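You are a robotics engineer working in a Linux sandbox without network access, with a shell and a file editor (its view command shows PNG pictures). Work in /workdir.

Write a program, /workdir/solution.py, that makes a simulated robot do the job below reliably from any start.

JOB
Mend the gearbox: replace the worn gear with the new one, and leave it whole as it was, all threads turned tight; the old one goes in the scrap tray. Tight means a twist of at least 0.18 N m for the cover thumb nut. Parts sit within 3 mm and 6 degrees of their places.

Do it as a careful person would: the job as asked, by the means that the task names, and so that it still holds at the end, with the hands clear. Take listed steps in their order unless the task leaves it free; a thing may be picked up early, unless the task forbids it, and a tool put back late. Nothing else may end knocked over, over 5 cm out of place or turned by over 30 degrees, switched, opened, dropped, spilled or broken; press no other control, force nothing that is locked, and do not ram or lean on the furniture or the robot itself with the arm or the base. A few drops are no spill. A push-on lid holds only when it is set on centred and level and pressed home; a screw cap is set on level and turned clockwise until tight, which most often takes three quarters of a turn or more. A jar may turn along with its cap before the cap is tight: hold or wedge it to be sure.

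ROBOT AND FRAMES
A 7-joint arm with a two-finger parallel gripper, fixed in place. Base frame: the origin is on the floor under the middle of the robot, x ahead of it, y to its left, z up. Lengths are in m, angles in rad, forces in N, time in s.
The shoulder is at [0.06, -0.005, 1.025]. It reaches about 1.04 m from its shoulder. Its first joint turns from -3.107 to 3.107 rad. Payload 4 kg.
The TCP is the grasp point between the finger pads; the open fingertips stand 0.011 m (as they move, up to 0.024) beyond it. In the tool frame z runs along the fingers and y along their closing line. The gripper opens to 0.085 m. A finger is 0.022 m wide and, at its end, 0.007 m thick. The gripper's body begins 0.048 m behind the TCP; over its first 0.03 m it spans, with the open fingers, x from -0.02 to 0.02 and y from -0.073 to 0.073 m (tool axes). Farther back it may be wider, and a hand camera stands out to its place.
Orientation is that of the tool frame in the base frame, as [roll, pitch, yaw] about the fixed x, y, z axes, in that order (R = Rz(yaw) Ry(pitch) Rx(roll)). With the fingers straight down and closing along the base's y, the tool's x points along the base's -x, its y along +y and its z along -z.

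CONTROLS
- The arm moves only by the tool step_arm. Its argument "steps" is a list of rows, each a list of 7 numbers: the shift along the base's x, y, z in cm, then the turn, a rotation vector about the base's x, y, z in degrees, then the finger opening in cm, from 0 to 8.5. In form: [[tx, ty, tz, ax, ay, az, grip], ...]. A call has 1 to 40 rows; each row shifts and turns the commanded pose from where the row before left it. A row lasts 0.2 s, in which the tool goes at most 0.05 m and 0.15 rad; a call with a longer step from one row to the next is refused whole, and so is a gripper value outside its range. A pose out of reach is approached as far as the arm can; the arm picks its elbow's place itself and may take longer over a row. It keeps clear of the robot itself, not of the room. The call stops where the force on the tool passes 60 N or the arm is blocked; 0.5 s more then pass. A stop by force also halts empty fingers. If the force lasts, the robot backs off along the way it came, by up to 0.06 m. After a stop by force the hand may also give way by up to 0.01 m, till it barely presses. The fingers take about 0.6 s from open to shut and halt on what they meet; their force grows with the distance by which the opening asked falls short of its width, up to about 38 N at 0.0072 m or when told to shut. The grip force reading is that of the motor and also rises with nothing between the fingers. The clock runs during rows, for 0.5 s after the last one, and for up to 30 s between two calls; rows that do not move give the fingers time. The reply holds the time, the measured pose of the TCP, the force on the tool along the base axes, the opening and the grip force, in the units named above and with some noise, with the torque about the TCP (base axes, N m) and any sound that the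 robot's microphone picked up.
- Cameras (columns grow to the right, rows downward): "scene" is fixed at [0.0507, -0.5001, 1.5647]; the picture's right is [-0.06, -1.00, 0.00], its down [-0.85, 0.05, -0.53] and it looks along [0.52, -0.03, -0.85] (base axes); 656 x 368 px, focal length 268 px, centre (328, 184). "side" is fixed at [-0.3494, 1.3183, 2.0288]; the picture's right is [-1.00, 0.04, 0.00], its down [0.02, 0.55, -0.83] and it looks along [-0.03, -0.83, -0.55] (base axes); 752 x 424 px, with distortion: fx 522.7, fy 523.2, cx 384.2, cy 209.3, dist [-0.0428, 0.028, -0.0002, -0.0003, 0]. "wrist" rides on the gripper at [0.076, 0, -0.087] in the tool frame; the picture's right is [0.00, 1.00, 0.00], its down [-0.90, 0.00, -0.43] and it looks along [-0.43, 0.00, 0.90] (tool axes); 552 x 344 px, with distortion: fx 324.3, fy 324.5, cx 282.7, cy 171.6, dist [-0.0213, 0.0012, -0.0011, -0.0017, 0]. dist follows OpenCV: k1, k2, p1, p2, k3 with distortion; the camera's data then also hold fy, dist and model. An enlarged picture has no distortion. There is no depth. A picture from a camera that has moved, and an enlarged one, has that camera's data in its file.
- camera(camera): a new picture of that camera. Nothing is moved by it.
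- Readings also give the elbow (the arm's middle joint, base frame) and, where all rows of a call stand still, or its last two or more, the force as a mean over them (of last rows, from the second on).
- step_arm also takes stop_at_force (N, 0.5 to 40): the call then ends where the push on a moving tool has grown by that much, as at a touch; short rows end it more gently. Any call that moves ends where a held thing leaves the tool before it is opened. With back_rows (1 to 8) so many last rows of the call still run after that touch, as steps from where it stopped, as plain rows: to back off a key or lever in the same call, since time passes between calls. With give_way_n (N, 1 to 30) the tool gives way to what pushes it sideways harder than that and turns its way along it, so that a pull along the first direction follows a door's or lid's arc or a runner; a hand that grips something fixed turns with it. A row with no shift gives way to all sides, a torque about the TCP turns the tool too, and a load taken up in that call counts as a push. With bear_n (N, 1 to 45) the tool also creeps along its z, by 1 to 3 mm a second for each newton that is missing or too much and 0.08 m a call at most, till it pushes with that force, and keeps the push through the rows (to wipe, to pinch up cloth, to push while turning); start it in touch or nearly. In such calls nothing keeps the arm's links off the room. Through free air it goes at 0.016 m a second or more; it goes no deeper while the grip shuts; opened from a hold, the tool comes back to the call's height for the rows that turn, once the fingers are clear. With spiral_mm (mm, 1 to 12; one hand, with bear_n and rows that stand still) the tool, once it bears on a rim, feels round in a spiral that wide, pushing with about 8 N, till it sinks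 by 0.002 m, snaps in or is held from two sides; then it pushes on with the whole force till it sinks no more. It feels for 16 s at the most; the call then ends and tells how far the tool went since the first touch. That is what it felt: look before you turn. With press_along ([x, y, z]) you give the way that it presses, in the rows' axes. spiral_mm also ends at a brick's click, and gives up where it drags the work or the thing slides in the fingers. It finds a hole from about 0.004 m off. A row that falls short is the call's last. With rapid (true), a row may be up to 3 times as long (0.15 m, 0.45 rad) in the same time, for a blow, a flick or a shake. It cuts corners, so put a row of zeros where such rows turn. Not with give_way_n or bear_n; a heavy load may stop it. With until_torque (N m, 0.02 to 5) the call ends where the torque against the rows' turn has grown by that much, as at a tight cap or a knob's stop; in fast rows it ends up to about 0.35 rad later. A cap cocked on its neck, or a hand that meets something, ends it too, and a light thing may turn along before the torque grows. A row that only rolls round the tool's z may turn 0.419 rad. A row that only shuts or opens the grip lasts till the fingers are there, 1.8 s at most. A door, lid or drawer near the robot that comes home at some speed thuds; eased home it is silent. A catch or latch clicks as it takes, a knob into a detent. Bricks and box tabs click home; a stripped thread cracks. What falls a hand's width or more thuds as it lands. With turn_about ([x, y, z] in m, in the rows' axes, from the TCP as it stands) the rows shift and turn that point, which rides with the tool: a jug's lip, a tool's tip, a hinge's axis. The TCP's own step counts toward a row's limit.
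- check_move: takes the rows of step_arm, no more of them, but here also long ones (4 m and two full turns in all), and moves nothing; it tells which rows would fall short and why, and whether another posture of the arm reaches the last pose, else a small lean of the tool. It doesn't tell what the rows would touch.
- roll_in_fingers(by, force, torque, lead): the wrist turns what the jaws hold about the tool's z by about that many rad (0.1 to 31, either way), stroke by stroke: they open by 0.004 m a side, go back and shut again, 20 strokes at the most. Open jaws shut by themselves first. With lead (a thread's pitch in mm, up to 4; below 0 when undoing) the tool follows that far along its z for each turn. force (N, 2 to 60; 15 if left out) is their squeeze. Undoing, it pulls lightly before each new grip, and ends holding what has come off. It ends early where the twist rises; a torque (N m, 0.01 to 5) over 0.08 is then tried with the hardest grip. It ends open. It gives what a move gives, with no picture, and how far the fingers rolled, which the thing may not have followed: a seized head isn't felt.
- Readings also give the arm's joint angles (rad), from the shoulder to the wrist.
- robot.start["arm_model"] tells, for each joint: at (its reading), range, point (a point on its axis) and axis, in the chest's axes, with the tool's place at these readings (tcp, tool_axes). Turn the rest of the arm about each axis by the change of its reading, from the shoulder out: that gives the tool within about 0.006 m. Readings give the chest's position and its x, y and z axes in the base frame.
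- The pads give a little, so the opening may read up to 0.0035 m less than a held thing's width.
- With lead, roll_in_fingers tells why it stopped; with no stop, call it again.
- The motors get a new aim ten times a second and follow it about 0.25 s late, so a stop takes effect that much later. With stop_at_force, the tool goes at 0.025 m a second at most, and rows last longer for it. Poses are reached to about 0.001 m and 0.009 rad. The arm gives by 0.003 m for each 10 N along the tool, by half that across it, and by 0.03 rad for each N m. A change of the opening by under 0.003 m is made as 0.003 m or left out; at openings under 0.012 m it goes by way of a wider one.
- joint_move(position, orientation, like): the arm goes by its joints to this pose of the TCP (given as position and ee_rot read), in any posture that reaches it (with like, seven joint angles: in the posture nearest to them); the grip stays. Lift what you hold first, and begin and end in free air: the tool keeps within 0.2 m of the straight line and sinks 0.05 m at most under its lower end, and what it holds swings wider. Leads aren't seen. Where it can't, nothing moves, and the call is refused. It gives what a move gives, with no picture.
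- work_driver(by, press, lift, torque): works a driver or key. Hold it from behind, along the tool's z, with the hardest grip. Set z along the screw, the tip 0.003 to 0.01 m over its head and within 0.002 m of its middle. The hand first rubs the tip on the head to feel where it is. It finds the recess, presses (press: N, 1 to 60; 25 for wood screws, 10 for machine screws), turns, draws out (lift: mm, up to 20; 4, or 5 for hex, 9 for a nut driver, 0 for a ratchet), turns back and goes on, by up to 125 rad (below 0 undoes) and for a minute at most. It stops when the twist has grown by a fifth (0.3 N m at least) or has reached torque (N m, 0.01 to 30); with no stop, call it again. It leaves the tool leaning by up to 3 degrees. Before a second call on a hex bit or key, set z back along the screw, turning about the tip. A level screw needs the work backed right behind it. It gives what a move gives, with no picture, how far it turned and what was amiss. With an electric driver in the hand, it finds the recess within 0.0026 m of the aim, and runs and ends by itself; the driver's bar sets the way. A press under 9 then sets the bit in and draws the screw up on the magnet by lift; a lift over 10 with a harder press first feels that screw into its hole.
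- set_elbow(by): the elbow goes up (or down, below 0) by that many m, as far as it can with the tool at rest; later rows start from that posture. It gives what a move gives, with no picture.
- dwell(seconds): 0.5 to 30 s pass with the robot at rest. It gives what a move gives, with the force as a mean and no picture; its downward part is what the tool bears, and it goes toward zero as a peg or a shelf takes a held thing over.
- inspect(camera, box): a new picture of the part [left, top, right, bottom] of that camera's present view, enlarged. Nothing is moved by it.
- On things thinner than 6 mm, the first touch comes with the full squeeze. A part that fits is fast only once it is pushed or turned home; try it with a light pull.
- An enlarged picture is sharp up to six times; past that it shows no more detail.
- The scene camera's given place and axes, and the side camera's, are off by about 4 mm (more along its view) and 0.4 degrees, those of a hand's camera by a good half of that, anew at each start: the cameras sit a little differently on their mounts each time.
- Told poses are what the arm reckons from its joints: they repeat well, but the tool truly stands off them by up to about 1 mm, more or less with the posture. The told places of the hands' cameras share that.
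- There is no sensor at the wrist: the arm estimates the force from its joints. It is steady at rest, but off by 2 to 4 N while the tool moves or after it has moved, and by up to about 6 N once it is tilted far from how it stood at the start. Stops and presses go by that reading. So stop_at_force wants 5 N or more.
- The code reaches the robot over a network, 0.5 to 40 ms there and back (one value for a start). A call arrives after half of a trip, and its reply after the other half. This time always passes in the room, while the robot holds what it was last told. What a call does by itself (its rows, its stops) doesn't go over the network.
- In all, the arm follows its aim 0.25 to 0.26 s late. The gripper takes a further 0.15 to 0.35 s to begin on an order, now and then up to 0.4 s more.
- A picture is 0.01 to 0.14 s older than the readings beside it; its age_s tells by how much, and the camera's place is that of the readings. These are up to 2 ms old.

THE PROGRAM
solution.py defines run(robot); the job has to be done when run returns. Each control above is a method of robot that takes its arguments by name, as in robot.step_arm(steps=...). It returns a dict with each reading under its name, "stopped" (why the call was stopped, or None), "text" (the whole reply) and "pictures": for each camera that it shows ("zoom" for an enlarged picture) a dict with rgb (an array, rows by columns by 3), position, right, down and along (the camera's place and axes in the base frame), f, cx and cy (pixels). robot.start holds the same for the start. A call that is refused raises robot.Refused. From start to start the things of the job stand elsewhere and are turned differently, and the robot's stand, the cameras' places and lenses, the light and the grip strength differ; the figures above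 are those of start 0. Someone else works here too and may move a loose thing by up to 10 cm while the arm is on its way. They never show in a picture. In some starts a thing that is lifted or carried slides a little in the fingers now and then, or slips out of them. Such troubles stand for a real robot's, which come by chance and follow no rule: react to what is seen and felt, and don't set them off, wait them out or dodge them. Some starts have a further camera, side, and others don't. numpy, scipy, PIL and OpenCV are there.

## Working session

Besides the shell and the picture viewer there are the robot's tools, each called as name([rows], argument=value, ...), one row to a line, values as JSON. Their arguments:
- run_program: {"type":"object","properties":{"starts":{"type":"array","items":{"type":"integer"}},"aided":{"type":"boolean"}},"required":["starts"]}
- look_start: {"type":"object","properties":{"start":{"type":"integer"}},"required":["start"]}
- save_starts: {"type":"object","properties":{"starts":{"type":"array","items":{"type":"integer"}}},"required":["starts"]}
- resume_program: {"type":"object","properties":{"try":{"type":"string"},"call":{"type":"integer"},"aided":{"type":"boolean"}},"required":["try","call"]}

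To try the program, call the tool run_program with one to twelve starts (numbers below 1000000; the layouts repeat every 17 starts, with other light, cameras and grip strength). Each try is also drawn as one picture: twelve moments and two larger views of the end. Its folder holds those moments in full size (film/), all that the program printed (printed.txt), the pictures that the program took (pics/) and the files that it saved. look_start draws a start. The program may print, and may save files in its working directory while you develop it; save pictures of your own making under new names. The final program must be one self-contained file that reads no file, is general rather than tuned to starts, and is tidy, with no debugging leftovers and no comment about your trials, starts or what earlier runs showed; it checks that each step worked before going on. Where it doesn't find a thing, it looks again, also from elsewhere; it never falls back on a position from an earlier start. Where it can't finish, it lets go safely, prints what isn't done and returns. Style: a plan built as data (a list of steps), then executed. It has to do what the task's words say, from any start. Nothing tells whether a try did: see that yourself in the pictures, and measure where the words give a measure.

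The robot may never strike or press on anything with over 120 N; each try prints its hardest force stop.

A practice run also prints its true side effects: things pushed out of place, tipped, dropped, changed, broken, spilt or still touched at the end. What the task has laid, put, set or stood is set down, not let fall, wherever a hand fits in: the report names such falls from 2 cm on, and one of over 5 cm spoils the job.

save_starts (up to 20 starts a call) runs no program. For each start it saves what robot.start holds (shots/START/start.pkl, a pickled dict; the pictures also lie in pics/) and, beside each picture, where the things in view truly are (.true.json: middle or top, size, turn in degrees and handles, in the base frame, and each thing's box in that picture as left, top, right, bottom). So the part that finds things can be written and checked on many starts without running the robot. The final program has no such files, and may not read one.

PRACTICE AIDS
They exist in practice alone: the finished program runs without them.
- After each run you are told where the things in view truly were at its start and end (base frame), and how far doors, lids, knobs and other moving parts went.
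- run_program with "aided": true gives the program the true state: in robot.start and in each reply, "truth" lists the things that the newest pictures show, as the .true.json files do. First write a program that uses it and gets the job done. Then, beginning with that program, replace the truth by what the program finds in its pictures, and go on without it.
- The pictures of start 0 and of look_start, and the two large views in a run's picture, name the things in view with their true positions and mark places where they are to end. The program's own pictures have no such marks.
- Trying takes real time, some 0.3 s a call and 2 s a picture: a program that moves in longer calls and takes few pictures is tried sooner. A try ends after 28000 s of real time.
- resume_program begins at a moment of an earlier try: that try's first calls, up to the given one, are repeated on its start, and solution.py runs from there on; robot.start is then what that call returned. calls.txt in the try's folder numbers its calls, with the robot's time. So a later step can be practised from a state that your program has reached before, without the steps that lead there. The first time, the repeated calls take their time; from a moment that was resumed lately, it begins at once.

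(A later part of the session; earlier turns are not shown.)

```bash
cd /workdir; cat src/h_job.py; cat dev/hooks.py dev/lab.py dev/build.sh
```

```text
# ---------------------------------------------------------------- doing the job

LOOK = 45                                   # how far over a grip the hand stands to look at a part
TRIES = 12


class Mechanic:
    """The steps of the job. Each looks before it moves, and again to see that it has worked."""

    def __init__(self, robot):
        self.arm = Arm(robot)
        self.world = World(robot, self.arm)
        self.last_seen = {}

    # -- getting about

    def travel(self, target):
        """Go over everything to a pose; over the churn, stay above its tallest part."""
        arm, world = self.arm, self.world
        points = np.vstack([grid(*box.T) for box in hand_boxes(round(arm.opening))])
        if world.held:
            points = np.vstack([points, apply(world.in_hand, world.held.corners)])
        hang = max(-(points @ tool[2, :3]).min() for tool in (arm.aim, target, arm.facing(target[:3, 3])))
        cruise = max(apply(thing.pose, thing.corners)[:, 2].max() for thing in world.standing()) + 14 + hang
        for tool in arm.aim, target:
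            arm.to(shift(z=max(cruise - tool[2, 3], 0)) @ tool).wait(1)
        if not world.over_churn(target[:3, 3]):
            arm.to(shift(z=min(40, arm.aim[2, 3] - target[2, 3])) @ target, 130).to(target, 50)
        arm.arrive()

    def overlook(self, point, height=None):
        """Look straight down on a point of the table from high above."""
        height = max(point[2] + 300, height or 0)
        self.arm.rise(max(height - self.arm.aim[2, 3], 0))
        self.arm.to(self.arm.facing(np.r_[point[:2], height], lean=20)).arrive()
        return self.world.look()

    def around_churn(self):
        """Points from over which the whole table shows."""
        churn = self.world.churn.pose[:3, 3]
        outward = heading(bearing(churn - self.arm.shoulder))
        across = np.cross(UP, outward)
        return [churn + side * across - back * outward for side, back in ((0, 30), (200, 60), (-200, 60), (0, 170))]

    # -- finding things

    def locate_churn(self):
        arm, world = self.arm, self.world
        start = arm.aim[:3, 3]

        def hints():
            if world.bare is not None:
                yield world.churn.pose[:3, 3]
            for turn in 0, 40, -40, 80, -80:
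                if turn:
                    point = arm.shoulder + 500 * heading(bearing(start - arm.shoulder) + turn)
                    yield world.find_lid(self.overlook(np.r_[point[:2], start[2] - 300]))
                for camera in 'scene', 'side':
                    if camera in world.lenses:
                        yield world.find_lid(world.look(camera=camera))

        if not any(foot is not None and world.find_churn(self.overlook(foot, start[2])) for foot in hints()):
            raise Trouble('the churn is not to be seen')

    def follow_churn(self):
        if not self.world.fit_churn([self.world.look()]):
            self.locate_churn()
            raise Trouble('the churn has moved')

    def find(self, thing):
        """Search for a thing where it was last seen, then all over the table."""
        world = self.world
        points = self.around_churn()
        if thing in self.last_seen:
            points.insert(0, np.r_[self.last_seen[thing][:2], world.table])
        for aside, least in (0, SURE), (70, FOUND + 0.05):
            for point in np.add(points, aside * heading(45)):
                view = self.overlook(point)
                if world.over_churn(point + 200 * UP) and not world.fit_churn([view]):
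                    self.locate_churn()
                elif world.search(view, thing, least):
                    return
        raise Trouble(f'the {thing.name} is not to be found')

    def lose(self, thing):
        if thing.pose is not None:
            self.last_seen[thing] = apply(thing.pose, thing.middle)
        thing.pose = None

    def survey(self):
        """Find the churn, how the hand camera truly sits, the trays, the new gear and the bare table."""
        arm, world = self.arm, self.world
        self.locate_churn()
        views = []
        for twist in 0, -90, 90:
            arm.to(arm.facing(apply(world.churn.pose, 248 * UP), twist))
            arm.grip = 40
            arm.arrive()
            views.append(world.look())
        world.calibrate(views, world.look(apply(arm.tool, corners_of(pad_faces(arm.opening)))))
        world.find_crank(views)
        arm.grip, views = 85, []
        wanted = [world.things[name] for name in ('scrap tray', 'spares tray', 'new gear')]
        for point in self.around_churn()[:3]:
            views.append(self.overlook(point))
            world.map_table(views)
            for thing in wanted:
                if thing.pose is None and len(views) > 1:
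                    world.search(views[-1], thing)
        for thing in wanted[::2]:
            if thing.pose is None:
                self.find(thing)
        world.square_up(wanted[2], wanted[1])
        for name in 'cover', 'pinion':
            Planner(world, world.things[name]).keep_room()

    # -- taking a part

    def grasp(self, part, goal):
        arm, world = self.arm, self.world
        for _ in range(3):
            if part.pose is None:
                self.find(part)
            grip, expected = Planner(world, part).grip_for(goal), part.pose
            arm.grip = grip.opening
            self.travel(shift(z=LOOK) @ expected @ grip.tool)
            if world.on_churn(part):
                self.follow_churn()
            if not world.see(part) and not world.search(world.look(), part):
                self.lose(part)
            elif is_near(expected @ grip.tool, part.pose @ grip.tool):
                break
        else:
            raise Trouble('it does not stay where it is seen')
        target = part.pose @ grip.tool
        arm.to(shift(z=LOOK - 5) @ target, 25).to(target, 25).go(stop_at_force=8)
        if arm.tool[2, 3] > target[2, 3] + 2.5:
            raise Trouble('the fingers met something')
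        arm.jaws(0).go()
        if abs(arm.opening - grip.width) > (grip.width - 3 if grip.rough else 4):
            raise Trouble('the fingers missed it')
        world.held, world.grip = part, grip
        world.in_hand = pose((inv(arm.tool) @ target)[:3, 3] * (1, 0, 1)) @ inv(grip.tool)

    def lift(self, height, most=12):
        if self.arm.rise(height, 25).go(stop_at_force=most):
            raise Trouble('it does not come free')
        self.check_grip()

    def check_grip(self):
        if self.arm.opening < 3:
            raise Trouble('it has slipped out of the fingers')

    def take(self, part, goal):
        self.grasp(part, goal)
        if not self.world.on_pin(part):
            return self.lift(10)
        if part.thread is not None:
            self.unscrew(part)
        self.lift(part.tip + 4, 40 if part.name == 'cap' else 12)

    # -- nuts

    def turn_nut(self, nut, angle):
        """Turn the held nut along its thread, counter-clockwise if positive."""
        rise = PITCH * angle / 360
        self.arm.circle(nut.pose[:3, 3], angle, rise).go()
        self.check_grip()
        nut.pose, nut.thread = shift(z=rise) @ nut.pose, nut.thread - angle

    def regrip(self, nut, twist):
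        """Let go of the nut, swing the hand round to a twist and take it again."""
        arm, hold = self.arm, nut.holds[0]
        point = apply(nut.pose, hold.centre) + (fingertip(hold.width) - 6) * UP
        arm.jaws(hold.width + 7).to(arm.facing(point + 8 * UP, arm.twist)).circle(point, twist - arm.twist)
        arm.rise(-8, 25).wait(1).jaws(0)
        self.world.in_hand = inv(arm.aim) @ nut.pose

    def unscrew(self, nut):
        nut.thread = max(nut.thread, 300)
        self.turn_nut(nut, TWIST - self.arm.twist)
        while nut.thread > -130:
            self.regrip(nut, -TWIST)
            self.turn_nut(nut, min(2 * TWIST, nut.thread + 135))
        nut.thread = 0

    def screw_on(self, nut):
        """Turn the nut down until it stops and the fingers, at their hardest, ride up on its flats."""
        arm = self.arm
        nut.thread = 0
        self.turn_nut(nut, -TWIST - arm.twist)
        while nut.thread < THREAD + 500:
            self.regrip(nut, TWIST)
            self.turn_nut(nut, -np.clip(THREAD - 150 - nut.thread, 0, 2 * TWIST))
            narrowest = arm.opening
            while arm.twist > 14 - TWIST:
                self.turn_nut(nut, -15)
                narrowest = min(narrowest, arm.opening)
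                if arm.opening > narrowest + 0.7:
                    nut.thread = THREAD
                    return
        raise Trouble('it does not get tight')

    # -- putting a part down

    def carry(self, part, goal):
        """Bring the held part over the next place on its way to the goal. Gives that place as place_for does."""
        world = self.world
        for _ in range(4):
            place, rest, kind = Planner(world, part).place_for(goal)
            expected = place @ inv(world.in_hand)
            self.travel(shift(z=part.tip + 12 if kind == 'seat' else 28) @ expected)
            self.check_grip()
            carrier = world.things['scrap tray'] if kind == 'scrap tray' else world.churn
            before = carrier.pose
            if kind == 'seat':
                self.follow_churn()
            elif kind == 'scrap tray' and not world.see(carrier, 12):
                self.lose(carrier)
                self.find(carrier)
            world.see_held()
            place, rest = carrier.pose @ inv(before) @ [place, rest]
            if is_near(expected, place @ inv(world.in_hand), 1 if kind == 'seat' and part.thread is not None else 8):
                return place, rest, kind
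        raise Trouble('it does not hold still in the fingers')

    def insert(self, part, seat):
        """Lower the held part onto its pin, feeling for the hole and for the gaps between teeth."""
        arm, world = self.arm, self.world
        target = seat @ inv(world.in_hand)
        arm.to(shift(z=max(arm.aim[2, 3] - target[2, 3] - 5, part.tip + 5)) @ target, 25).go(stop_at_force=10)
        height = arm.lower(target, part.mouth + 3)
        for turn in 7.5, -15, 22.5, -30, 0:
            if height < part.bite + 2.2:
                return
            if not turn or part.thread is not None:
                break
            if 0 < part.period < 360 and height < 11:
                arm.rise(2, 25).circle(seat[:3, 3], turn).go()
                height = arm.lower(shift(z=target[2, 3] - arm.aim[2, 3]) @ arm.aim, height + 2)
            elif abs(turn) < 20:
                arm.wait(2).go(bear_n=8, spiral_mm=3, press_along=[0, 0, -1])
                height = arm.tool[2, 3] - target[2, 3]
        raise Trouble('it does not go down on its pin')

    def turn_home(self, part):
        """Turn the held part on its pin until it points as it did at first."""
        arm, home = self.arm, self.world.home(part)
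        off = wrap(yaw_of(arm.tool @ self.world.in_hand) - yaw_of(home), max(part.period, 90))
        if abs(off) > 1.5:
            arm.rise(0.5).circle(home[:3, 3], -off).go()

    def press_cap(self):
        if not any(self.arm.press(force) for force in (26, 34, 45)):
            raise Trouble('it does not snap on')

    def release(self, part, place):
        """Let go of the part, and look whether it stays in its place."""
        arm, world = self.arm, self.world
        world.held, part.pose = None, place
        arm.jaws(arm.opening + 8).rise(10, 50).rise(LOOK - 10, 100).arrive()
        if world.on_churn(part):
            self.follow_churn()
        if not world.see(part):
            raise Trouble('it is not where it was put')

    def put(self, part, goal):
        """Put the held part down at the goal, or on the way there. Gives the kind of the place."""
        arm, world = self.arm, self.world
        place, rest, kind = self.carry(part, goal)
        if kind != 'seat':
            height = arm.lower(place @ inv(world.in_hand), 5)
            if height > (25 if world.grip.rough else 6):
                world.avoid(place[:3, 3], part.radius + 30)
                raise Trouble('something lies in its way')
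            self.release(part, rest)
            return kind
        self.insert(part, place)
        if part.thread is not None:
            part.pose = shift(z=part.bite) @ place
            self.screw_on(part)
        elif part.name == 'cap':
            self.press_cap()
        elif part.period and part.name != 'cover':
            self.turn_home(part)
        self.release(part, upright(world.home(part)[:3, 3], yaw_of(arm.tool @ world.in_hand)))
        if not world.seated(part):
            raise Trouble('it does not sit in its place')
        if part.name in ('cover', 'collar'):
            world.see_pinion()
        return kind

    def back_off(self, part):
        """After trouble: lift the part clear if it is still held and comes freely, or else let go of it."""
        arm, world = self.arm, self.world
        if world.held:
            with suppress(Trouble):
                self.check_grip()
                return self.lift(part.tip + 8)
            world.held, part.pose = None, arm.tool @ world.in_hand
        self.lose(part)
        arm.jaws(max(arm.opening + 8, arm.grip)).rise(LOOK, 50).go()

    def bring(self, name, goal):
        """Bring a part to its goal ('table', 'scrap tray' or 'seat'), from wherever it is or gets to."""
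        part, setbacks = self.world.things[name], 0
        for _ in range(TRIES):
            try:
                if not self.world.held:
                    setbacks = 0
                    self.take(part, goal)
                if self.put(part, goal if setbacks < 2 else 'table') == goal:
                    return
            except Trouble as trouble:
                print(f'{part.name}: {trouble}')
                setbacks += 1
                self.back_off(part)
        raise Trouble(f'the {part.name} did not get there in {TRIES} tries')

    # -- the end

    def true_up(self):
        """Turn the crank back to where it pointed, should it have swung aside."""
        world, crank = self.world, self.world.crank
        for _ in range(3):
            if not world.see(crank):
                raise Trouble('the crank is not to be seen')
            if abs(yaw_of(inv(world.home(crank)) @ crank.pose)) < 2.5:
                return
            self.grasp(crank, 'seat')
            self.turn_home(crank)
            self.release(crank, world.home(crank) @ SAGS[0])
        raise Trouble('the crank does not point as it did')

    def check(self):
        """Look whether all that shows of the gearbox is in its place and the worn gear is in the scrap tray."""
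        arm, world = self.arm, self.world
        arm.grip = 85
        self.travel(arm.facing(apply(world.churn.pose, 260 * UP)))
        self.follow_churn()
        parts = [world.things[name] for name in ('cover', 'left nut', 'front nut', 'crank', 'cap')]
        amiss = [part.name for part in parts if not (world.see(part) and world.seated(part))]
        if amiss:
            raise Trouble(f'not in place: {", ".join(amiss)}')

    def retire(self):
        """Set down or let go of whatever is held, and take the hand away."""
        arm, world = self.arm, self.world
        if world.held:
            with suppress(Trouble):
                self.put(world.held, 'table')
        with suppress(Trouble):
            if world.held:
                arm.lower(shift(z=world.table - arm.aim[2, 3]) @ arm.aim, 5)
            arm.jaws(arm.opening + 8).rise(max(world.table + 330 - arm.aim[2, 3], 0), 100).go()


def is_near(a, b, angle=8.0):
    return norm(a[:3, 3] - b[:3, 3]) < 8 and norm(lean_of(a) - lean_of(b)) < angle and norm(turn_of(inv(a) @ b)) < 15


# ---------------------------------------------------------------- the plan

PLAN = [
    ('look the work over', Mechanic.survey),
    ('pull off the cap', Mechanic.bring, 'cap', 'table'),
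    ('lift off the crank', Mechanic.bring, 'crank', 'table'),
    ('lift off the collar', Mechanic.bring, 'collar', 'table'),
    ('unscrew the front thumb nut', Mechanic.bring, 'front nut', 'table'),
    ('unscrew the left thumb nut', Mechanic.bring, 'left nut', 'table'),
    ('lift off the cover', Mechanic.bring, 'cover', 'table'),
    ('take out the pinion', Mechanic.bring, 'pinion', 'table'),
    ('take out the green gear', Mechanic.bring, 'green gear', 'table'),
    ('lay the worn gear in the scrap tray', Mechanic.bring, 'worn gear', 'scrap tray'),
    ('fit the new gear', Mechanic.bring, 'new gear', 'seat'),
    ('fit the green gear', Mechanic.bring, 'green gear', 'seat'),
    ('fit the pinion', Mechanic.bring, 'pinion', 'seat'),
    ('fit the cover', Mechanic.bring, 'cover', 'seat'),
    ('screw the left thumb nut tight', Mechanic.bring, 'left nut', 'seat'),
    ('screw the front thumb nut tight', Mechanic.bring, 'front nut', 'seat'),
    ('fit the collar', Mechanic.bring, 'collar', 'seat'),
    ('fit the crank', Mechanic.bring, 'crank', 'seat'),
    ('press on the cap', Mechanic.bring, 'cap', 'seat'),
    ('true up the crank', Mechanic.true_up),
    ('check the gearbox', Mechanic.check),
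]


def run(robot):
    mechanic = Mechanic(robot)
    for number, (words, action, *arguments) in enumerate(PLAN):
        try:
            action(mechanic, *arguments)
        except Trouble as trouble:
            print(f'Stopped: {trouble}. Not done: {"; ".join(step[0] for step in PLAN[number:])}.')
            break
        print(f'Done: {words}')
    mechanic.retire()


# ================= DEV HOOKS =================
import pickle as _pk, time as _time, traceback as _tb
np.set_printoptions(suppress=True, precision=1, linewidth=200)
_T = []
_S = {'clock': 0, 'n': 0, 'm': None, 'truth': None, 'pic': 0}
def _say(*a): _T.append(f"{_S['n']:4d} {_S['clock']:6.1f} " + ' '.join(str(x) for x in a))
def _loc(p): return apply(inv(_S['m'].world.churn.pose), p) if _S['m'] else p
def _desc(T):
    o = inv(_S['m'].world.churn.pose) @ T
    return f'{o[:3, 3]} yaw {yaw_of(o):.1f} tilt {tilt_of(o):.1f}'
class _Tap:
    def __init__(s, robot): s.robot, s.start, s.Refused, s.log = robot, robot.start, robot.Refused, []
    def __getattr__(s, name):
        def call(**kw):
            try: r = getattr(s.robot, name)(**kw)
            except s.Refused as e:
                _say('REFUSED', name, e, kw); s.log.append((name, kw, str(e))); raise
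            _S['n'] += 1; _S['clock'] = r.get('clock', _S['clock'])
            slim = dict(r); slim['pictures'] = {c: {k: v for k, v in p.items() if k != 'rgb'} for c, p in (r.get('pictures') or {}).items()}
            s.log.append((name, kw, slim))
            if 'truth' in r: _S['truth'] = r['truth']
            if name == 'step_arm':
                err = (np.array(r['position'])*1000 - _S['m'].arm.aim[:3, 3]) if _S['m'] else 0
                _say('   step', len(kw['steps']), {k: v for k, v in kw.items() if k != 'steps'} or '', _loc(np.array(r['position'])*1000), 'err', err, 'F', r['contact_force'], 'T', r['wrist_torque'][2], 'o', round(r['opening']*1000, 1), 'q7', round(math.degrees(r['joint angles'][-1])), (r['stopped'] or '')[:90], *[v for k, v in r.items() if 'sound' in k or 'hear' in k])
            return r
        return call
_NAMES = {'cap': 'cap', 'crank': 'red churn', 'collar': 'collar', 'cover': 'gear cover', 'pinion': 'pinion', 'green gear': 'green', 'worn gear': 'worn', 'new gear': 'new gear', 'left thumb nut': 'nut', 'front thumb nut': 'nut', 'churn': 'cream churn', 'scrap tray': 'scrap'}
def _vs(thing, T):
    t = _S['truth']
    if t is None or T is None or thing.name not in _NAMES: return ''
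    t = t['things'] if isinstance(t, dict) else t
    mid = apply(T, thing.middle)
    c = [(np.array(x.get('centre', x.get('top')))*1000, x) for x in t if _NAMES[thing.name] in x['name']]
    if not c: return ''
    p, x = min(c, key=lambda q: norm(q[0] - mid))
    return f"| est-true {(mid - p) @ _S['m'].world.churn.pose[:3, :3]} dyaw {wrap(yaw_of(T) - x['yaw'], thing.period or 1):.1f} true tilt {x.get('tilt')}"
def _wrap(cls, name, after=None, before=False):
    old = getattr(cls, name)
    def new(self, *a, **k):
        names = [x.name if isinstance(x, Thing) else x for x in a if isinstance(x, (Thing, str, int, float))]
        if before: _say(name, *names)
        t0 = _time.process_time()
        try: r = old(self, *a, **k)
        except Trouble as e:
            if before: _say(name, 'TROUBLE', e)
            raise
        if after: _say(' ', name, *names, after(self, r, *a), f'({_time.process_time() - t0:.1f}s)')
        return r
    setattr(cls, name, new)
_M = []
_fit = fit
def fit(*a, **k):
    r = _fit(*a, **k); _M.append(round(r[1], 2)); return r
def _ms():
    out = _M[-8:]; _M.clear(); return out
_wrap(World, 'see', lambda w, r, t, *a: f'{r} {_ms()} {_desc(t.pose)} {_vs(t, t.pose)}')
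_wrap(World, 'identify', lambda w, r, t, p, *a: f'{r} {_ms()} like {_L[-4:]} {_desc(t.pose if r else p)} {_vs(t, t.pose if r else p)}')
_L = []
_likeness = likeness
def likeness(*a):
    r = _likeness(*a); _L.append(round(r, 2)); return r
_wrap(World, 'search', lambda w, r, v, t, *a: f'{r} {_ms()}')
_wrap(World, 'see_held', lambda w, r: f'{r} {_ms()} {w.held.name} in hand {w.in_hand[:3, 3]} lean {lean_of(inv(w.in_hand))} {_vs(w.held, w.arm.tool @ w.in_hand)}')
_wrap(World, 'see_pinion', lambda w, r: f'{_ms()} {_desc(w.pinion.pose)} {_vs(w.pinion, w.pinion.pose)}')
_wrap(World, 'fit_churn', lambda w, r, *a: f'{r} {_ms()} {w.churn.pose[:3, 3]} yaw {yaw_of(w.churn.pose):.2f} {_vs(w.churn, w.churn.pose)}')
_wrap(World, 'calibrate', lambda w, r, *a: f'{w.mount[:3, 3]} {w.churn.pose[:3, 3]} {_vs(w.churn, w.churn.pose)}')
_wrap(World, 'find_crank', lambda w, r, *a: f'{max(_M)} {_ms() and ""} {_desc(w.crank.pose)}')
_wrap(Planner, 'grip_for', lambda p, r, *a: f'{r.tool[:3, 3]} lean {lean_of(r.tool)} width {r.width:.0f} cost {r.cost} {"ROUGH" * r.rough}')
_wrap(Planner, 'place_for', lambda p, r, *a: f'{r[2]} {_desc(r[0])}')
_wrap(Arm, 'lower', lambda a, r, *x: f'height {r:.1f}')
for _n in 'bring grasp lift unscrew screw_on insert turn_home press_cap release back_off find true_up check locate_churn'.split(): _wrap(Mechanic, _n, before=True)
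PLAN[:] = [(st[0], getattr(Mechanic, st[1].__name__) if st[1].__name__ != 'bring' else Mechanic.bring, *st[2:]) for st in PLAN]
_init = Mechanic.__init__
def _new_init(self, robot): _init(self, robot); _S['m'] = self
Mechanic.__init__ = _new_init
_run = run
def run(robot):
    tap = _Tap(robot)
    try: _run(tap)
    except Exception: print(_tb.format_exc()[-1500:])
    finally:
        open('trace.txt', 'w').write('\n'.join(_T) + '\n')
        start = dict(robot.start)
        _pk.dump((start, tap.log), open('log.pkl', 'wb'))


# ================= DROP LAB =================
_LAB = {'armed': False, 'rng': None}
LAB_P, TRIES = 0.3, 7
_go0 = Arm.go
def _go(self, **options):
    m = _S['m']
    if _LAB['armed'] and m.world.held and not options and len(self.rows) > 7 and any(r[2] > 1 for r in self.rows[:3] + [[0, 0, 2 * (norm(self.rows[3][:2]) > 1)]]):
        _LAB['armed'] = False
        k = int(_LAB['rng'].integers(1, min(9, len(self.rows) - 3)))
        wide = round(min(self.opening + 12, 85) / 10, 2)
        self.rows = self.rows[:k] + [r[:6] + [wide] for r in self.rows[k:k + 3]] + [[0.0] * 6 + [wide]] * 2
        _go0(self)
        self.halt(); self.jaws(0); _go0(self)
        _say('FORCED DROP', m.world.held.name, _loc(self.tool[:3, 3]))
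        raise Trouble('forced drop')
    return _go0(self, **options)
Arm.go = _go
_bring0 = Mechanic.bring
def _bring(m, name, goal):
    if _LAB['rng'] is None: _LAB['rng'] = np.random.default_rng(int(m.world.churn.pose[0, 3] * 1000) % 100000)
    _LAB['armed'] = _LAB['rng'].uniform() < LAB_P
    try: _bring0(m, name, goal)
    except Trouble as e:
        _say('LAB FAIL', name, goal); print('LAB FAIL', name, goal)
        if m.world.held or (goal == 'seat' and name in ('pinion', 'cover', 'collar', 'crank')) or (goal != 'seat' and m.world.things[name].pose is not None and m.world.on_churn(m.world.things[name])): raise
PLAN[:] = [(st[0], _bring, *st[2:]) if len(st) > 2 else st for st in PLAN]
_print = print
def print(*a):
    _say('PRINT', *a)
    if not str(a[0]).startswith(('Done', 'cap:', 'crank:', 'collar:', 'cover:', 'pinion:', 'green gear:', 'worn gear:', 'new gear:', 'left thumb nut:', 'front thumb nut:')): _print(*[str(x)[:700 if 'Trace' in str(x) or 'File' in str(x) else 60] for x in a])
#!/bin/bash
# build.sh [extra files...] : concatenates src and extras into solution.py
cd /workdir; cat src/*.py "$@" > solution.py; python -m py_compile solution.py && wc -l solution.py; rm -rf __pycache__
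```

```bash
sleep 300; cat /tmp/f0.txt | cut -c1-150; ps aux | grep fake.py | wc -l
```

```text
Done: look the work over
   FAKE: dropped cap
cap: the held thing left the tool
   t=90 cpu=34 release cap [-148.28  -63.63    0.26] 0 tilt 0 lean 38 twist -133
Done: pull off the cap
   t=109 cpu=36 release crank [ 159.37 -135.79    0.26] -15 tilt 0 lean 0 twist -81
Done: lift off the crank
   t=128 cpu=37 release collar [169.76  63.66   0.23] -15 tilt 0 lean 0 twist -72
Done: lift off the collar
   t=200 cpu=39 release front thumb nut [180.26 -74.36   0.21] 105 tilt 0 lean 0 twist -16
Done: unscrew the front thumb nut
   FAKE: dropped left thumb nut
left thumb nut: the held thing left the tool
   t=364 cpu=111 release left thumb nut [-227.44   51.11   13.83] -60 tilt 90 lean 48 twist -117
left thumb nut: it is not where it was put
   FAKE: grip offset left thumb nut [-3.89 -0.03] 5.4
   t=405 cpu=119 release left thumb nut [244.    52.97   0.23] 91 tilt 0 lean 30 twist 58
Done: unscrew the left thumb nut
   t=426 cpu=121 release cover [-213.85   89.55    0.23] -15 tilt 0 lean 0 twist -118
Done: lift off the cover
   t=445 cpu=123 release pinion [159.12 -10.6    0.23] 15 tilt 0 lean 0 twist -86
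Done: take out the pinion
   t=463 cpu=124 release green gear [-127.44 -127.35    0.23] 0 tilt 0 lean 0 twist -98
Done: take out the green gear
   FAKE: dropped worn gear
worn gear: the held thing left the tool
   t=516 cpu=141 release worn gear [299.22 -65.58  30.57] 75 tilt 150 lean 25 twist 44
worn gear: it is not where it was put
worn gear: the worn gear is not to be found
   FAKE: hand hits worn gear [0 1 2 3 4 5] [298.29 -68.48  35.55]
worn gear: the fingers missed it
3
```

```bash
cd /workdir; cat dev/fake.py
```

```text
from lib import *
SRC = sorted(f[:-3] for f in os.listdir('/workdir/src') if f.endswith('.py'))
G = load_src(*SRC); globals().update(G)
from scipy.spatial import ConvexHull
_tri = {}
def faces(solid):
    if id(solid) not in _tri:
        out = []
        for pl in solid.planes:
            c = solid.corners[abs(solid.corners @ pl[:3] + pl[3]) < 0.03]
            if len(c) >= 3: out.append((pl, c))
        _tri[id(solid)] = out
    return _tri[id(solid)]
def render(cam, f, cx, cy, size, items, C):
    k = 2; W, H = size[0]*k, size[1]*k
    im = np.full((H, W, 3), 150, np.uint8); back = inv(cam)
    def px(P):
        p = apply(back, P); z = np.maximum(p[:, 2:], 5)
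        return np.round(np.clip(((cx, cy) + f*p[:, :2]/z)*k - 0.5, -2e4, 2e4)*16).astype(np.int32)
    def poly(P, col, convex=True):
        q = px(P)
        cv2.fillPoly(im, [cv2.convexHull(q) if convex else q], [int(c) for c in np.clip(col, 0, 255)], cv2.LINE_8, 4)
    for x in range(-490, 490, 70):
        for y in range(-190, 400, 59):
            P = apply(C, grid((x, x+70.5), (y, y+59.5), [0.0]))
            if apply(back, P)[:, 2].min() > 10: poly(P, (170, 110, 60))
    P = apply(C, [(-210, 185, 0), (210, 185, 0), (210, 260, 270), (-210, 260, 270)])
    if apply(back, P)[:, 2].min() > 10: poly(P, (230, 230, 230))
    L = []
    for shape, place, col in items:
        for i, s in enumerate(shape):
            P = apply(place, s.corners)
            if apply(back, P)[:, 2].max() > 5: L.append((P[:, 2].max() + 0.3*P[:, 2].min() - 1000*(s.radius > 85 and not s.clear), s, place, np.array(col)*(1 - 0.12*(i % 3))))
    for _, s, place, col in sorted(L, key=lambda t: t[0]):
        eye = apply(inv(place), cam[:3, 3])
        if s.clear:
            old = im.copy(); poly(apply(place, s.corners), col*0.5 + 130); im[:] = (0.65*old + 0.35*im).astype(np.uint8)
            for r in s.rims: cv2.polylines(im, [px(apply(place, r))], True, (70, 90, 110), 2, cv2.LINE_8, 4)
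            continue
        if not s.outline and len(s.rims) == 2 and len(s.rims[0]) > 40:
            a, b = sorted(s.rims, key=lambda r: -norm(r.mean(0) - eye))
            for t in np.linspace(0, 1, 9): poly(apply(place, a + t*(b - a)), col*(0.55 if t < 1 else 1), False)
            continue
        for pl, c in faces(s):
            if pl[:3] @ eye + pl[3] > 0: poly(apply(place, c), col*(0.5 + 0.5*abs(pl[2])) + 40*abs(pl[2])*(max(col) < 60))
        for r in s.rims:
            if np.ptp(r[:, 0]) > 1 and norm(r - r.mean(0))/len(r)**.5 < 9 and not s.hides(r, eye, -0.1).any() and np.ptp(r[:,0]) < 0.7*np.ptp(s.corners[:,0]): poly(apply(place, r), col*0.3)
    im = cv2.resize(im, size, interpolation=cv2.INTER_AREA)
    return np.clip(im + np.random.normal(0, 2, im.shape), 0, 255).astype(np.uint8)
class Fake:
    class Refused(Exception): pass
    def __init__(s, n, drops={}, moves={}, seed=0):
        s.start = pickle.load(open(f'/workdir/shots/{n}/start.pkl', 'rb')); s.rng = np.random.default_rng(seed)
        T = {}
        for f in glob.glob(f'/workdir/shots/{n}/pics/*.true.json'):
            t = json.load(open(f)); T.update({x['name']: x for x in (t['things'] if isinstance(t, dict) else t)})
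        s.t = make_things(); at = lambda x, z=748: upright([*np.array(x.get('centre', x.get('top'))[:2])*1000, z], x.get('yaw', -135))
        s.C = s.t['churn'].pose = at(T['ice cream churn'])
        for p in s.t.values():
            if p.holds: p.pose = s.C @ pose(p.seat)
        s.t['crank'].pose = s.t['crank'].pose @ SAGS[0]
        s.t['scrap tray'].pose = at(T['icream scrap']); s.t['new gear'].pose = at(T['new gear'], 752); s.t['spares tray'].pose = at(T['new gear'])
        s.model = Arm(s); s.tool = s.model.tool; s.q7 = s.model.twist; s.open = 85.0; s.held = None; s.clock = 0; s.calls = 0; s.pics = 0
        s.mount = inv(s.tool) @ camera_of(s.start['pictures']['wrist']); s.err = pose(s.rng.normal(0, 1.5, 3), s.rng.normal(0, .2, 3))
        s.lifts = 0; s.drops, s.moves = drops, moves; s.snapped = True; s.cpu = time.process_time(); s.compute = 0; s.warned = set()
    def reply(s, stopped=None, text=''):
        s.cpu = time.process_time()
        return dict(position=s.tool[:3, 3]/1000, ee_rot=Rotation.from_matrix(s.tool[:3, :3]).as_euler('xyz'), opening=s.open/1000, contact_force=[0, 0, 0], stopped=stopped, text=text, heard=text, clock=s.clock, **{'joint angles': [0]*6 + [math.radians(s.q7)]})
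    def tick(s):
        s.calls += 1; d = time.process_time() - s.cpu; s.compute += d; s.clock += d
    def inspect(s, camera, box):
        s.tick(); s.pics += 1
        lens = s.start['pictures'][camera]; size = lens['rgb'].shape[1::-1]; k = size[0]/(box[2] - box[0])
        assert 0 <= box[0] < box[2] <= size[0] and 0 <= box[1] < box[3] <= size[1], box
        if camera != 'wrist': return dict(s.reply(), pictures={'zoom': lens})
        cam = s.tool @ s.mount; f, cx, cy = lens['f']*k, (lens['cx'] - box[0])*k, (lens['cy'] - box[1])*k
        items = [(p.shape, p.pose, p.colour) for p in s.t.values()] + [(fingers(round(s.open))[:2] + fingers(round(s.open))[3:5], s.tool, (15, 15, 15)), (pad_faces(s.open), shift(z=300) @ s.tool, (0, 0, 0))][:1]
        rgb = render(cam @ s.err, f, cx, cy, size, items, s.C)
        for face in pad_faces(s.open):
            p = apply(inv(s.mount @ s.err), face.rims[0]); cv2.fillConvexPoly(rgb, np.round(((cx - .5, cy - .5) + f*p[:, :2]/p[:, 2:])*16).astype(np.int32), (120, 120, 120), cv2.LINE_AA, 4)
        s.last_rgb = rgb
        if os.environ.get('PICS'): cv2.imwrite(f'/tmp/fake/{s.pics:03d}.png', rgb[..., ::-1])
        return dict(s.reply(), pictures={'zoom': dict(rgb=rgb, position=cam[:3, 3]/1000, right=cam[:3, 0], down=cam[:3, 1], along=cam[:3, 2], f=f, cx=cx, cy=cy)})
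    def sink(s, p, place, spiral=False):
        "how far below its floor"
        off = apply(inv(s.C), place[:3, 3]) - p.seat
        if norm(off[:2]) < 4 and tilt_of(place) < 12:
            good = norm(off[:2]) < (3 if spiral or p.thread is not None else 1.0) or off[2] < p.mouth - 1
            floor = 0 if good else p.mouth
            if p.thread is not None: floor = 5*(1 - p.thread/THREAD)
            if p.name == 'cap' and good and not s.snapped: floor = 1.8
            return floor - off[2]
        low = apply(place, p.corners)[:, 2].min(); mid = apply(inv(s.C) @ place, p.middle)
        if norm(mid[:2]) < 90: return 748 + (153 if s.t['cover'].pose[2, 3] > 850 and p.name != 'cover' else 111) - low
        return 748 + 4*any(norm((place - s.t[n].pose)[:2, 3]) < 50 for n in ('scrap tray', 'spares tray')) - low
    def grip(s, g):
        if s.held and g > s.open:
            p = s.held; s.held = None; fall = -s.sink(p, p.pose)
            if fall > 3: print('   FAKE: let fall', p.name, round(fall, 1))
            p.pose = shift(z=-fall) @ levelled(p, p.pose)
            off = apply(inv(s.C), p.pose[:3, 3]) - p.seat
            if p.name == 'crank' and norm(off) < 5: p.pose = p.pose @ SAGS[0]
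        if s.held: return
        if g == 0:
            for p in sorted(s.t.values(), key=lambda p: -p.holds[0].width if p.holds else 0):
                for h in p.holds:
                    c = apply(inv(s.tool) @ p.pose, h.centre); d = fingertip(h.width) - c[2]
                    if abs(c[0]) < 6 and abs(c[1]) < 6 and -1.5 < d < 9.5 and abs(s.tool[:3, 1] @ p.pose[:3, 2]) < .2 and s.open > h.width + 2:
                        s.held, s.open = p, h.width - (p.thread is not None); s.rel = shift(y=-c[1]) @ inv(s.tool) @ p.pose; s.z0 = s.tool[:3, 3].copy(); s.counted = False
                        if norm(c[:2]) > 1.5: print('   FAKE: grip offset', p.name, c[:2], round(d, 1))
                        return
        s.open = g
    def collide(s):
        for p in s.t.values():
            if p is s.held or norm(apply(p.pose, p.middle) - s.tool[:3, 3]) > p.radius + 200: continue
            q = apply(inv(s.tool) @ p.pose, p.skin[::2]); B = hand_boxes(round(s.open))
            hit = ((q[:, None] > B[:, 0] + 1) & (q[:, None] < B[:, 1] - 1)).all(2).any(0)
            if hit.any() and (p.name, s.lifts) not in s.warned: s.warned.add((p.name, s.lifts)); print('   FAKE: hand hits', p.name, np.nonzero(hit)[0], apply(inv(s.C), s.tool[:3, 3]))
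    def step_arm(s, steps, stop_at_force=None, bear_n=None, spiral_mm=None, press_along=None):
        s.tick(); assert 1 <= len(steps) <= 40; s.clock += 0.5; text = ''
        if bear_n:
            p = s.held; s.clock += 3
            if p.name == 'cap' and bear_n > 20: s.snapped = True; text = 'snap'
            off = (s.C @ pose(p.seat) - p.pose)[:3, 3]*(1, 1, 0)
            s.tool = pose(off + s.sink(p, p.pose, True)*UP) @ s.tool; p.pose = s.tool @ s.rel
            return s.reply('it sank' if spiral_mm else None, text)
        for r in steps:
            mv, tn, g = np.array(r[:3])*10, np.array(r[3:6]), r[6]*10
            roll = norm(mv) < .3 and norm(tn[:2]) < .2
            assert norm(mv) <= 50 and norm(tn) <= (24 if roll else 8.59) and 0 <= g <= 85, r
            if abs(g - s.open) > 1 and not (s.held and g == 0): s.clock += .6*(not mv.any()); s.grip(g)
            n = max(1, math.ceil(norm(mv)/(.3 if stop_at_force else 12))); s.clock += max(.2, norm(mv)/25*bool(stop_at_force))
            for _ in range(n):
                s.tool = pose(mv/n) @ about(s.tool[:3, 3], tn/n) @ s.tool
                tw, bend, span = s.model.posture(s.tool); s.q7 += wrap(tw - s.q7)
                if (abs(s.q7) > 172 and s.calls > 3) or span > 730 or bend > 117: print('   FAKE: limit', s.q7, bend, span)
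                p = s.held
                if p:
                    p.pose = s.tool @ s.rel; off = apply(inv(s.C), p.pose[:3, 3]) - p.seat
                    if p.thread is not None and norm(off[:2]) < 3 and off[2] < 7:
                        p.thread = max(0, p.thread - tn[2]/n)
                        if p.thread > THREAD: p.thread = THREAD; s.open = 26.9
                        if p.thread > 0 and off[2] > 5*(1 - p.thread/THREAD) + 3 and stop_at_force: return s.reply('force')
                    if p.name == 'cap' and off[2] > 5: s.snapped = False
                    if mv[2] < 0 and s.sink(p, p.pose) > 0 and abs(tn[2]) < 3:
                        if stop_at_force: return s.reply('force')
                        if s.sink(p, p.pose) > 3: print('   FAKE: rammed', p.name, s.sink(p, p.pose))
                    if norm(s.tool[:3, 3] - s.z0) > 45 and not s.counted:
                        s.counted = True; s.lifts += 1
                        if s.lifts in s.moves:
                            name, d = s.moves[s.lifts]; print('   FAKE: moved', name); m = s.C @ pose(d) @ inv(s.C)
                            for q in [q for q in s.t.values() if q is s.t[name] or (q is not p and name == 'churn' and q.pose[2, 3] > 850)]: q.pose = m @ q.pose
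                            if name == 'churn': s.C = s.t['churn'].pose
                        if s.lifts in s.drops:
                            rest, xy = s.drops[s.lifts]; s.held = None; s.open = 0
                            p.pose = p.resting(spin(s.rng.uniform(0, 360)) @ pose(turn=([UPRIGHT, *p.rests])[rest]), apply(s.C, xy))
                            print('   FAKE: dropped', p.name); return s.reply('the held thing left the tool')
            s.collide()
        return s.reply()
    def report(s):
        print('clock', round(s.clock), 'compute', round(s.compute), 'calls', s.calls, 'pics', s.pics)
        for n, p in s.t.items():
            if p.holds: o = inv(s.t['scrap tray'].pose if 'worn' in n else s.C @ pose(p.seat)) @ p.pose; print('  ', n, o[:3, 3], turn_of(o), p.thread)
if __name__ == '__main__':
    os.makedirs('/tmp/fake', exist_ok=True)
    r = Fake(int(sys.argv[1]), *[eval(a) for a in sys.argv[2:]])
    old = Mechanic.release
    def release(m, part, place):
        print(f'   t={r.clock:.0f} cpu={r.compute:.0f} release', part.name, apply(inv(r.C), place[:3, 3]), round(yaw_of(inv(r.C) @ place)), 'tilt', round(tilt_of(place)), 'lean', round(norm(lean_of(m.arm.tool))), 'twist', round(m.arm.twist)); old(m, part, place)
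    Mechanic.release = release
    run(r); r.report()
    import resource; print('peak MB', resource.getrusage(resource.RUSAGE_SELF).ru_maxrss//1024)
```

```bash
cd /workdir; pkill -f dev/fake.py; rm dev/lab.py; dev/build.sh dev/hooks.py; cp solution.py runs/023_solution.py; rm -rf /tmp/src_023; cp -r src /tmp/src_023
```

```text
1967 solution.py
```

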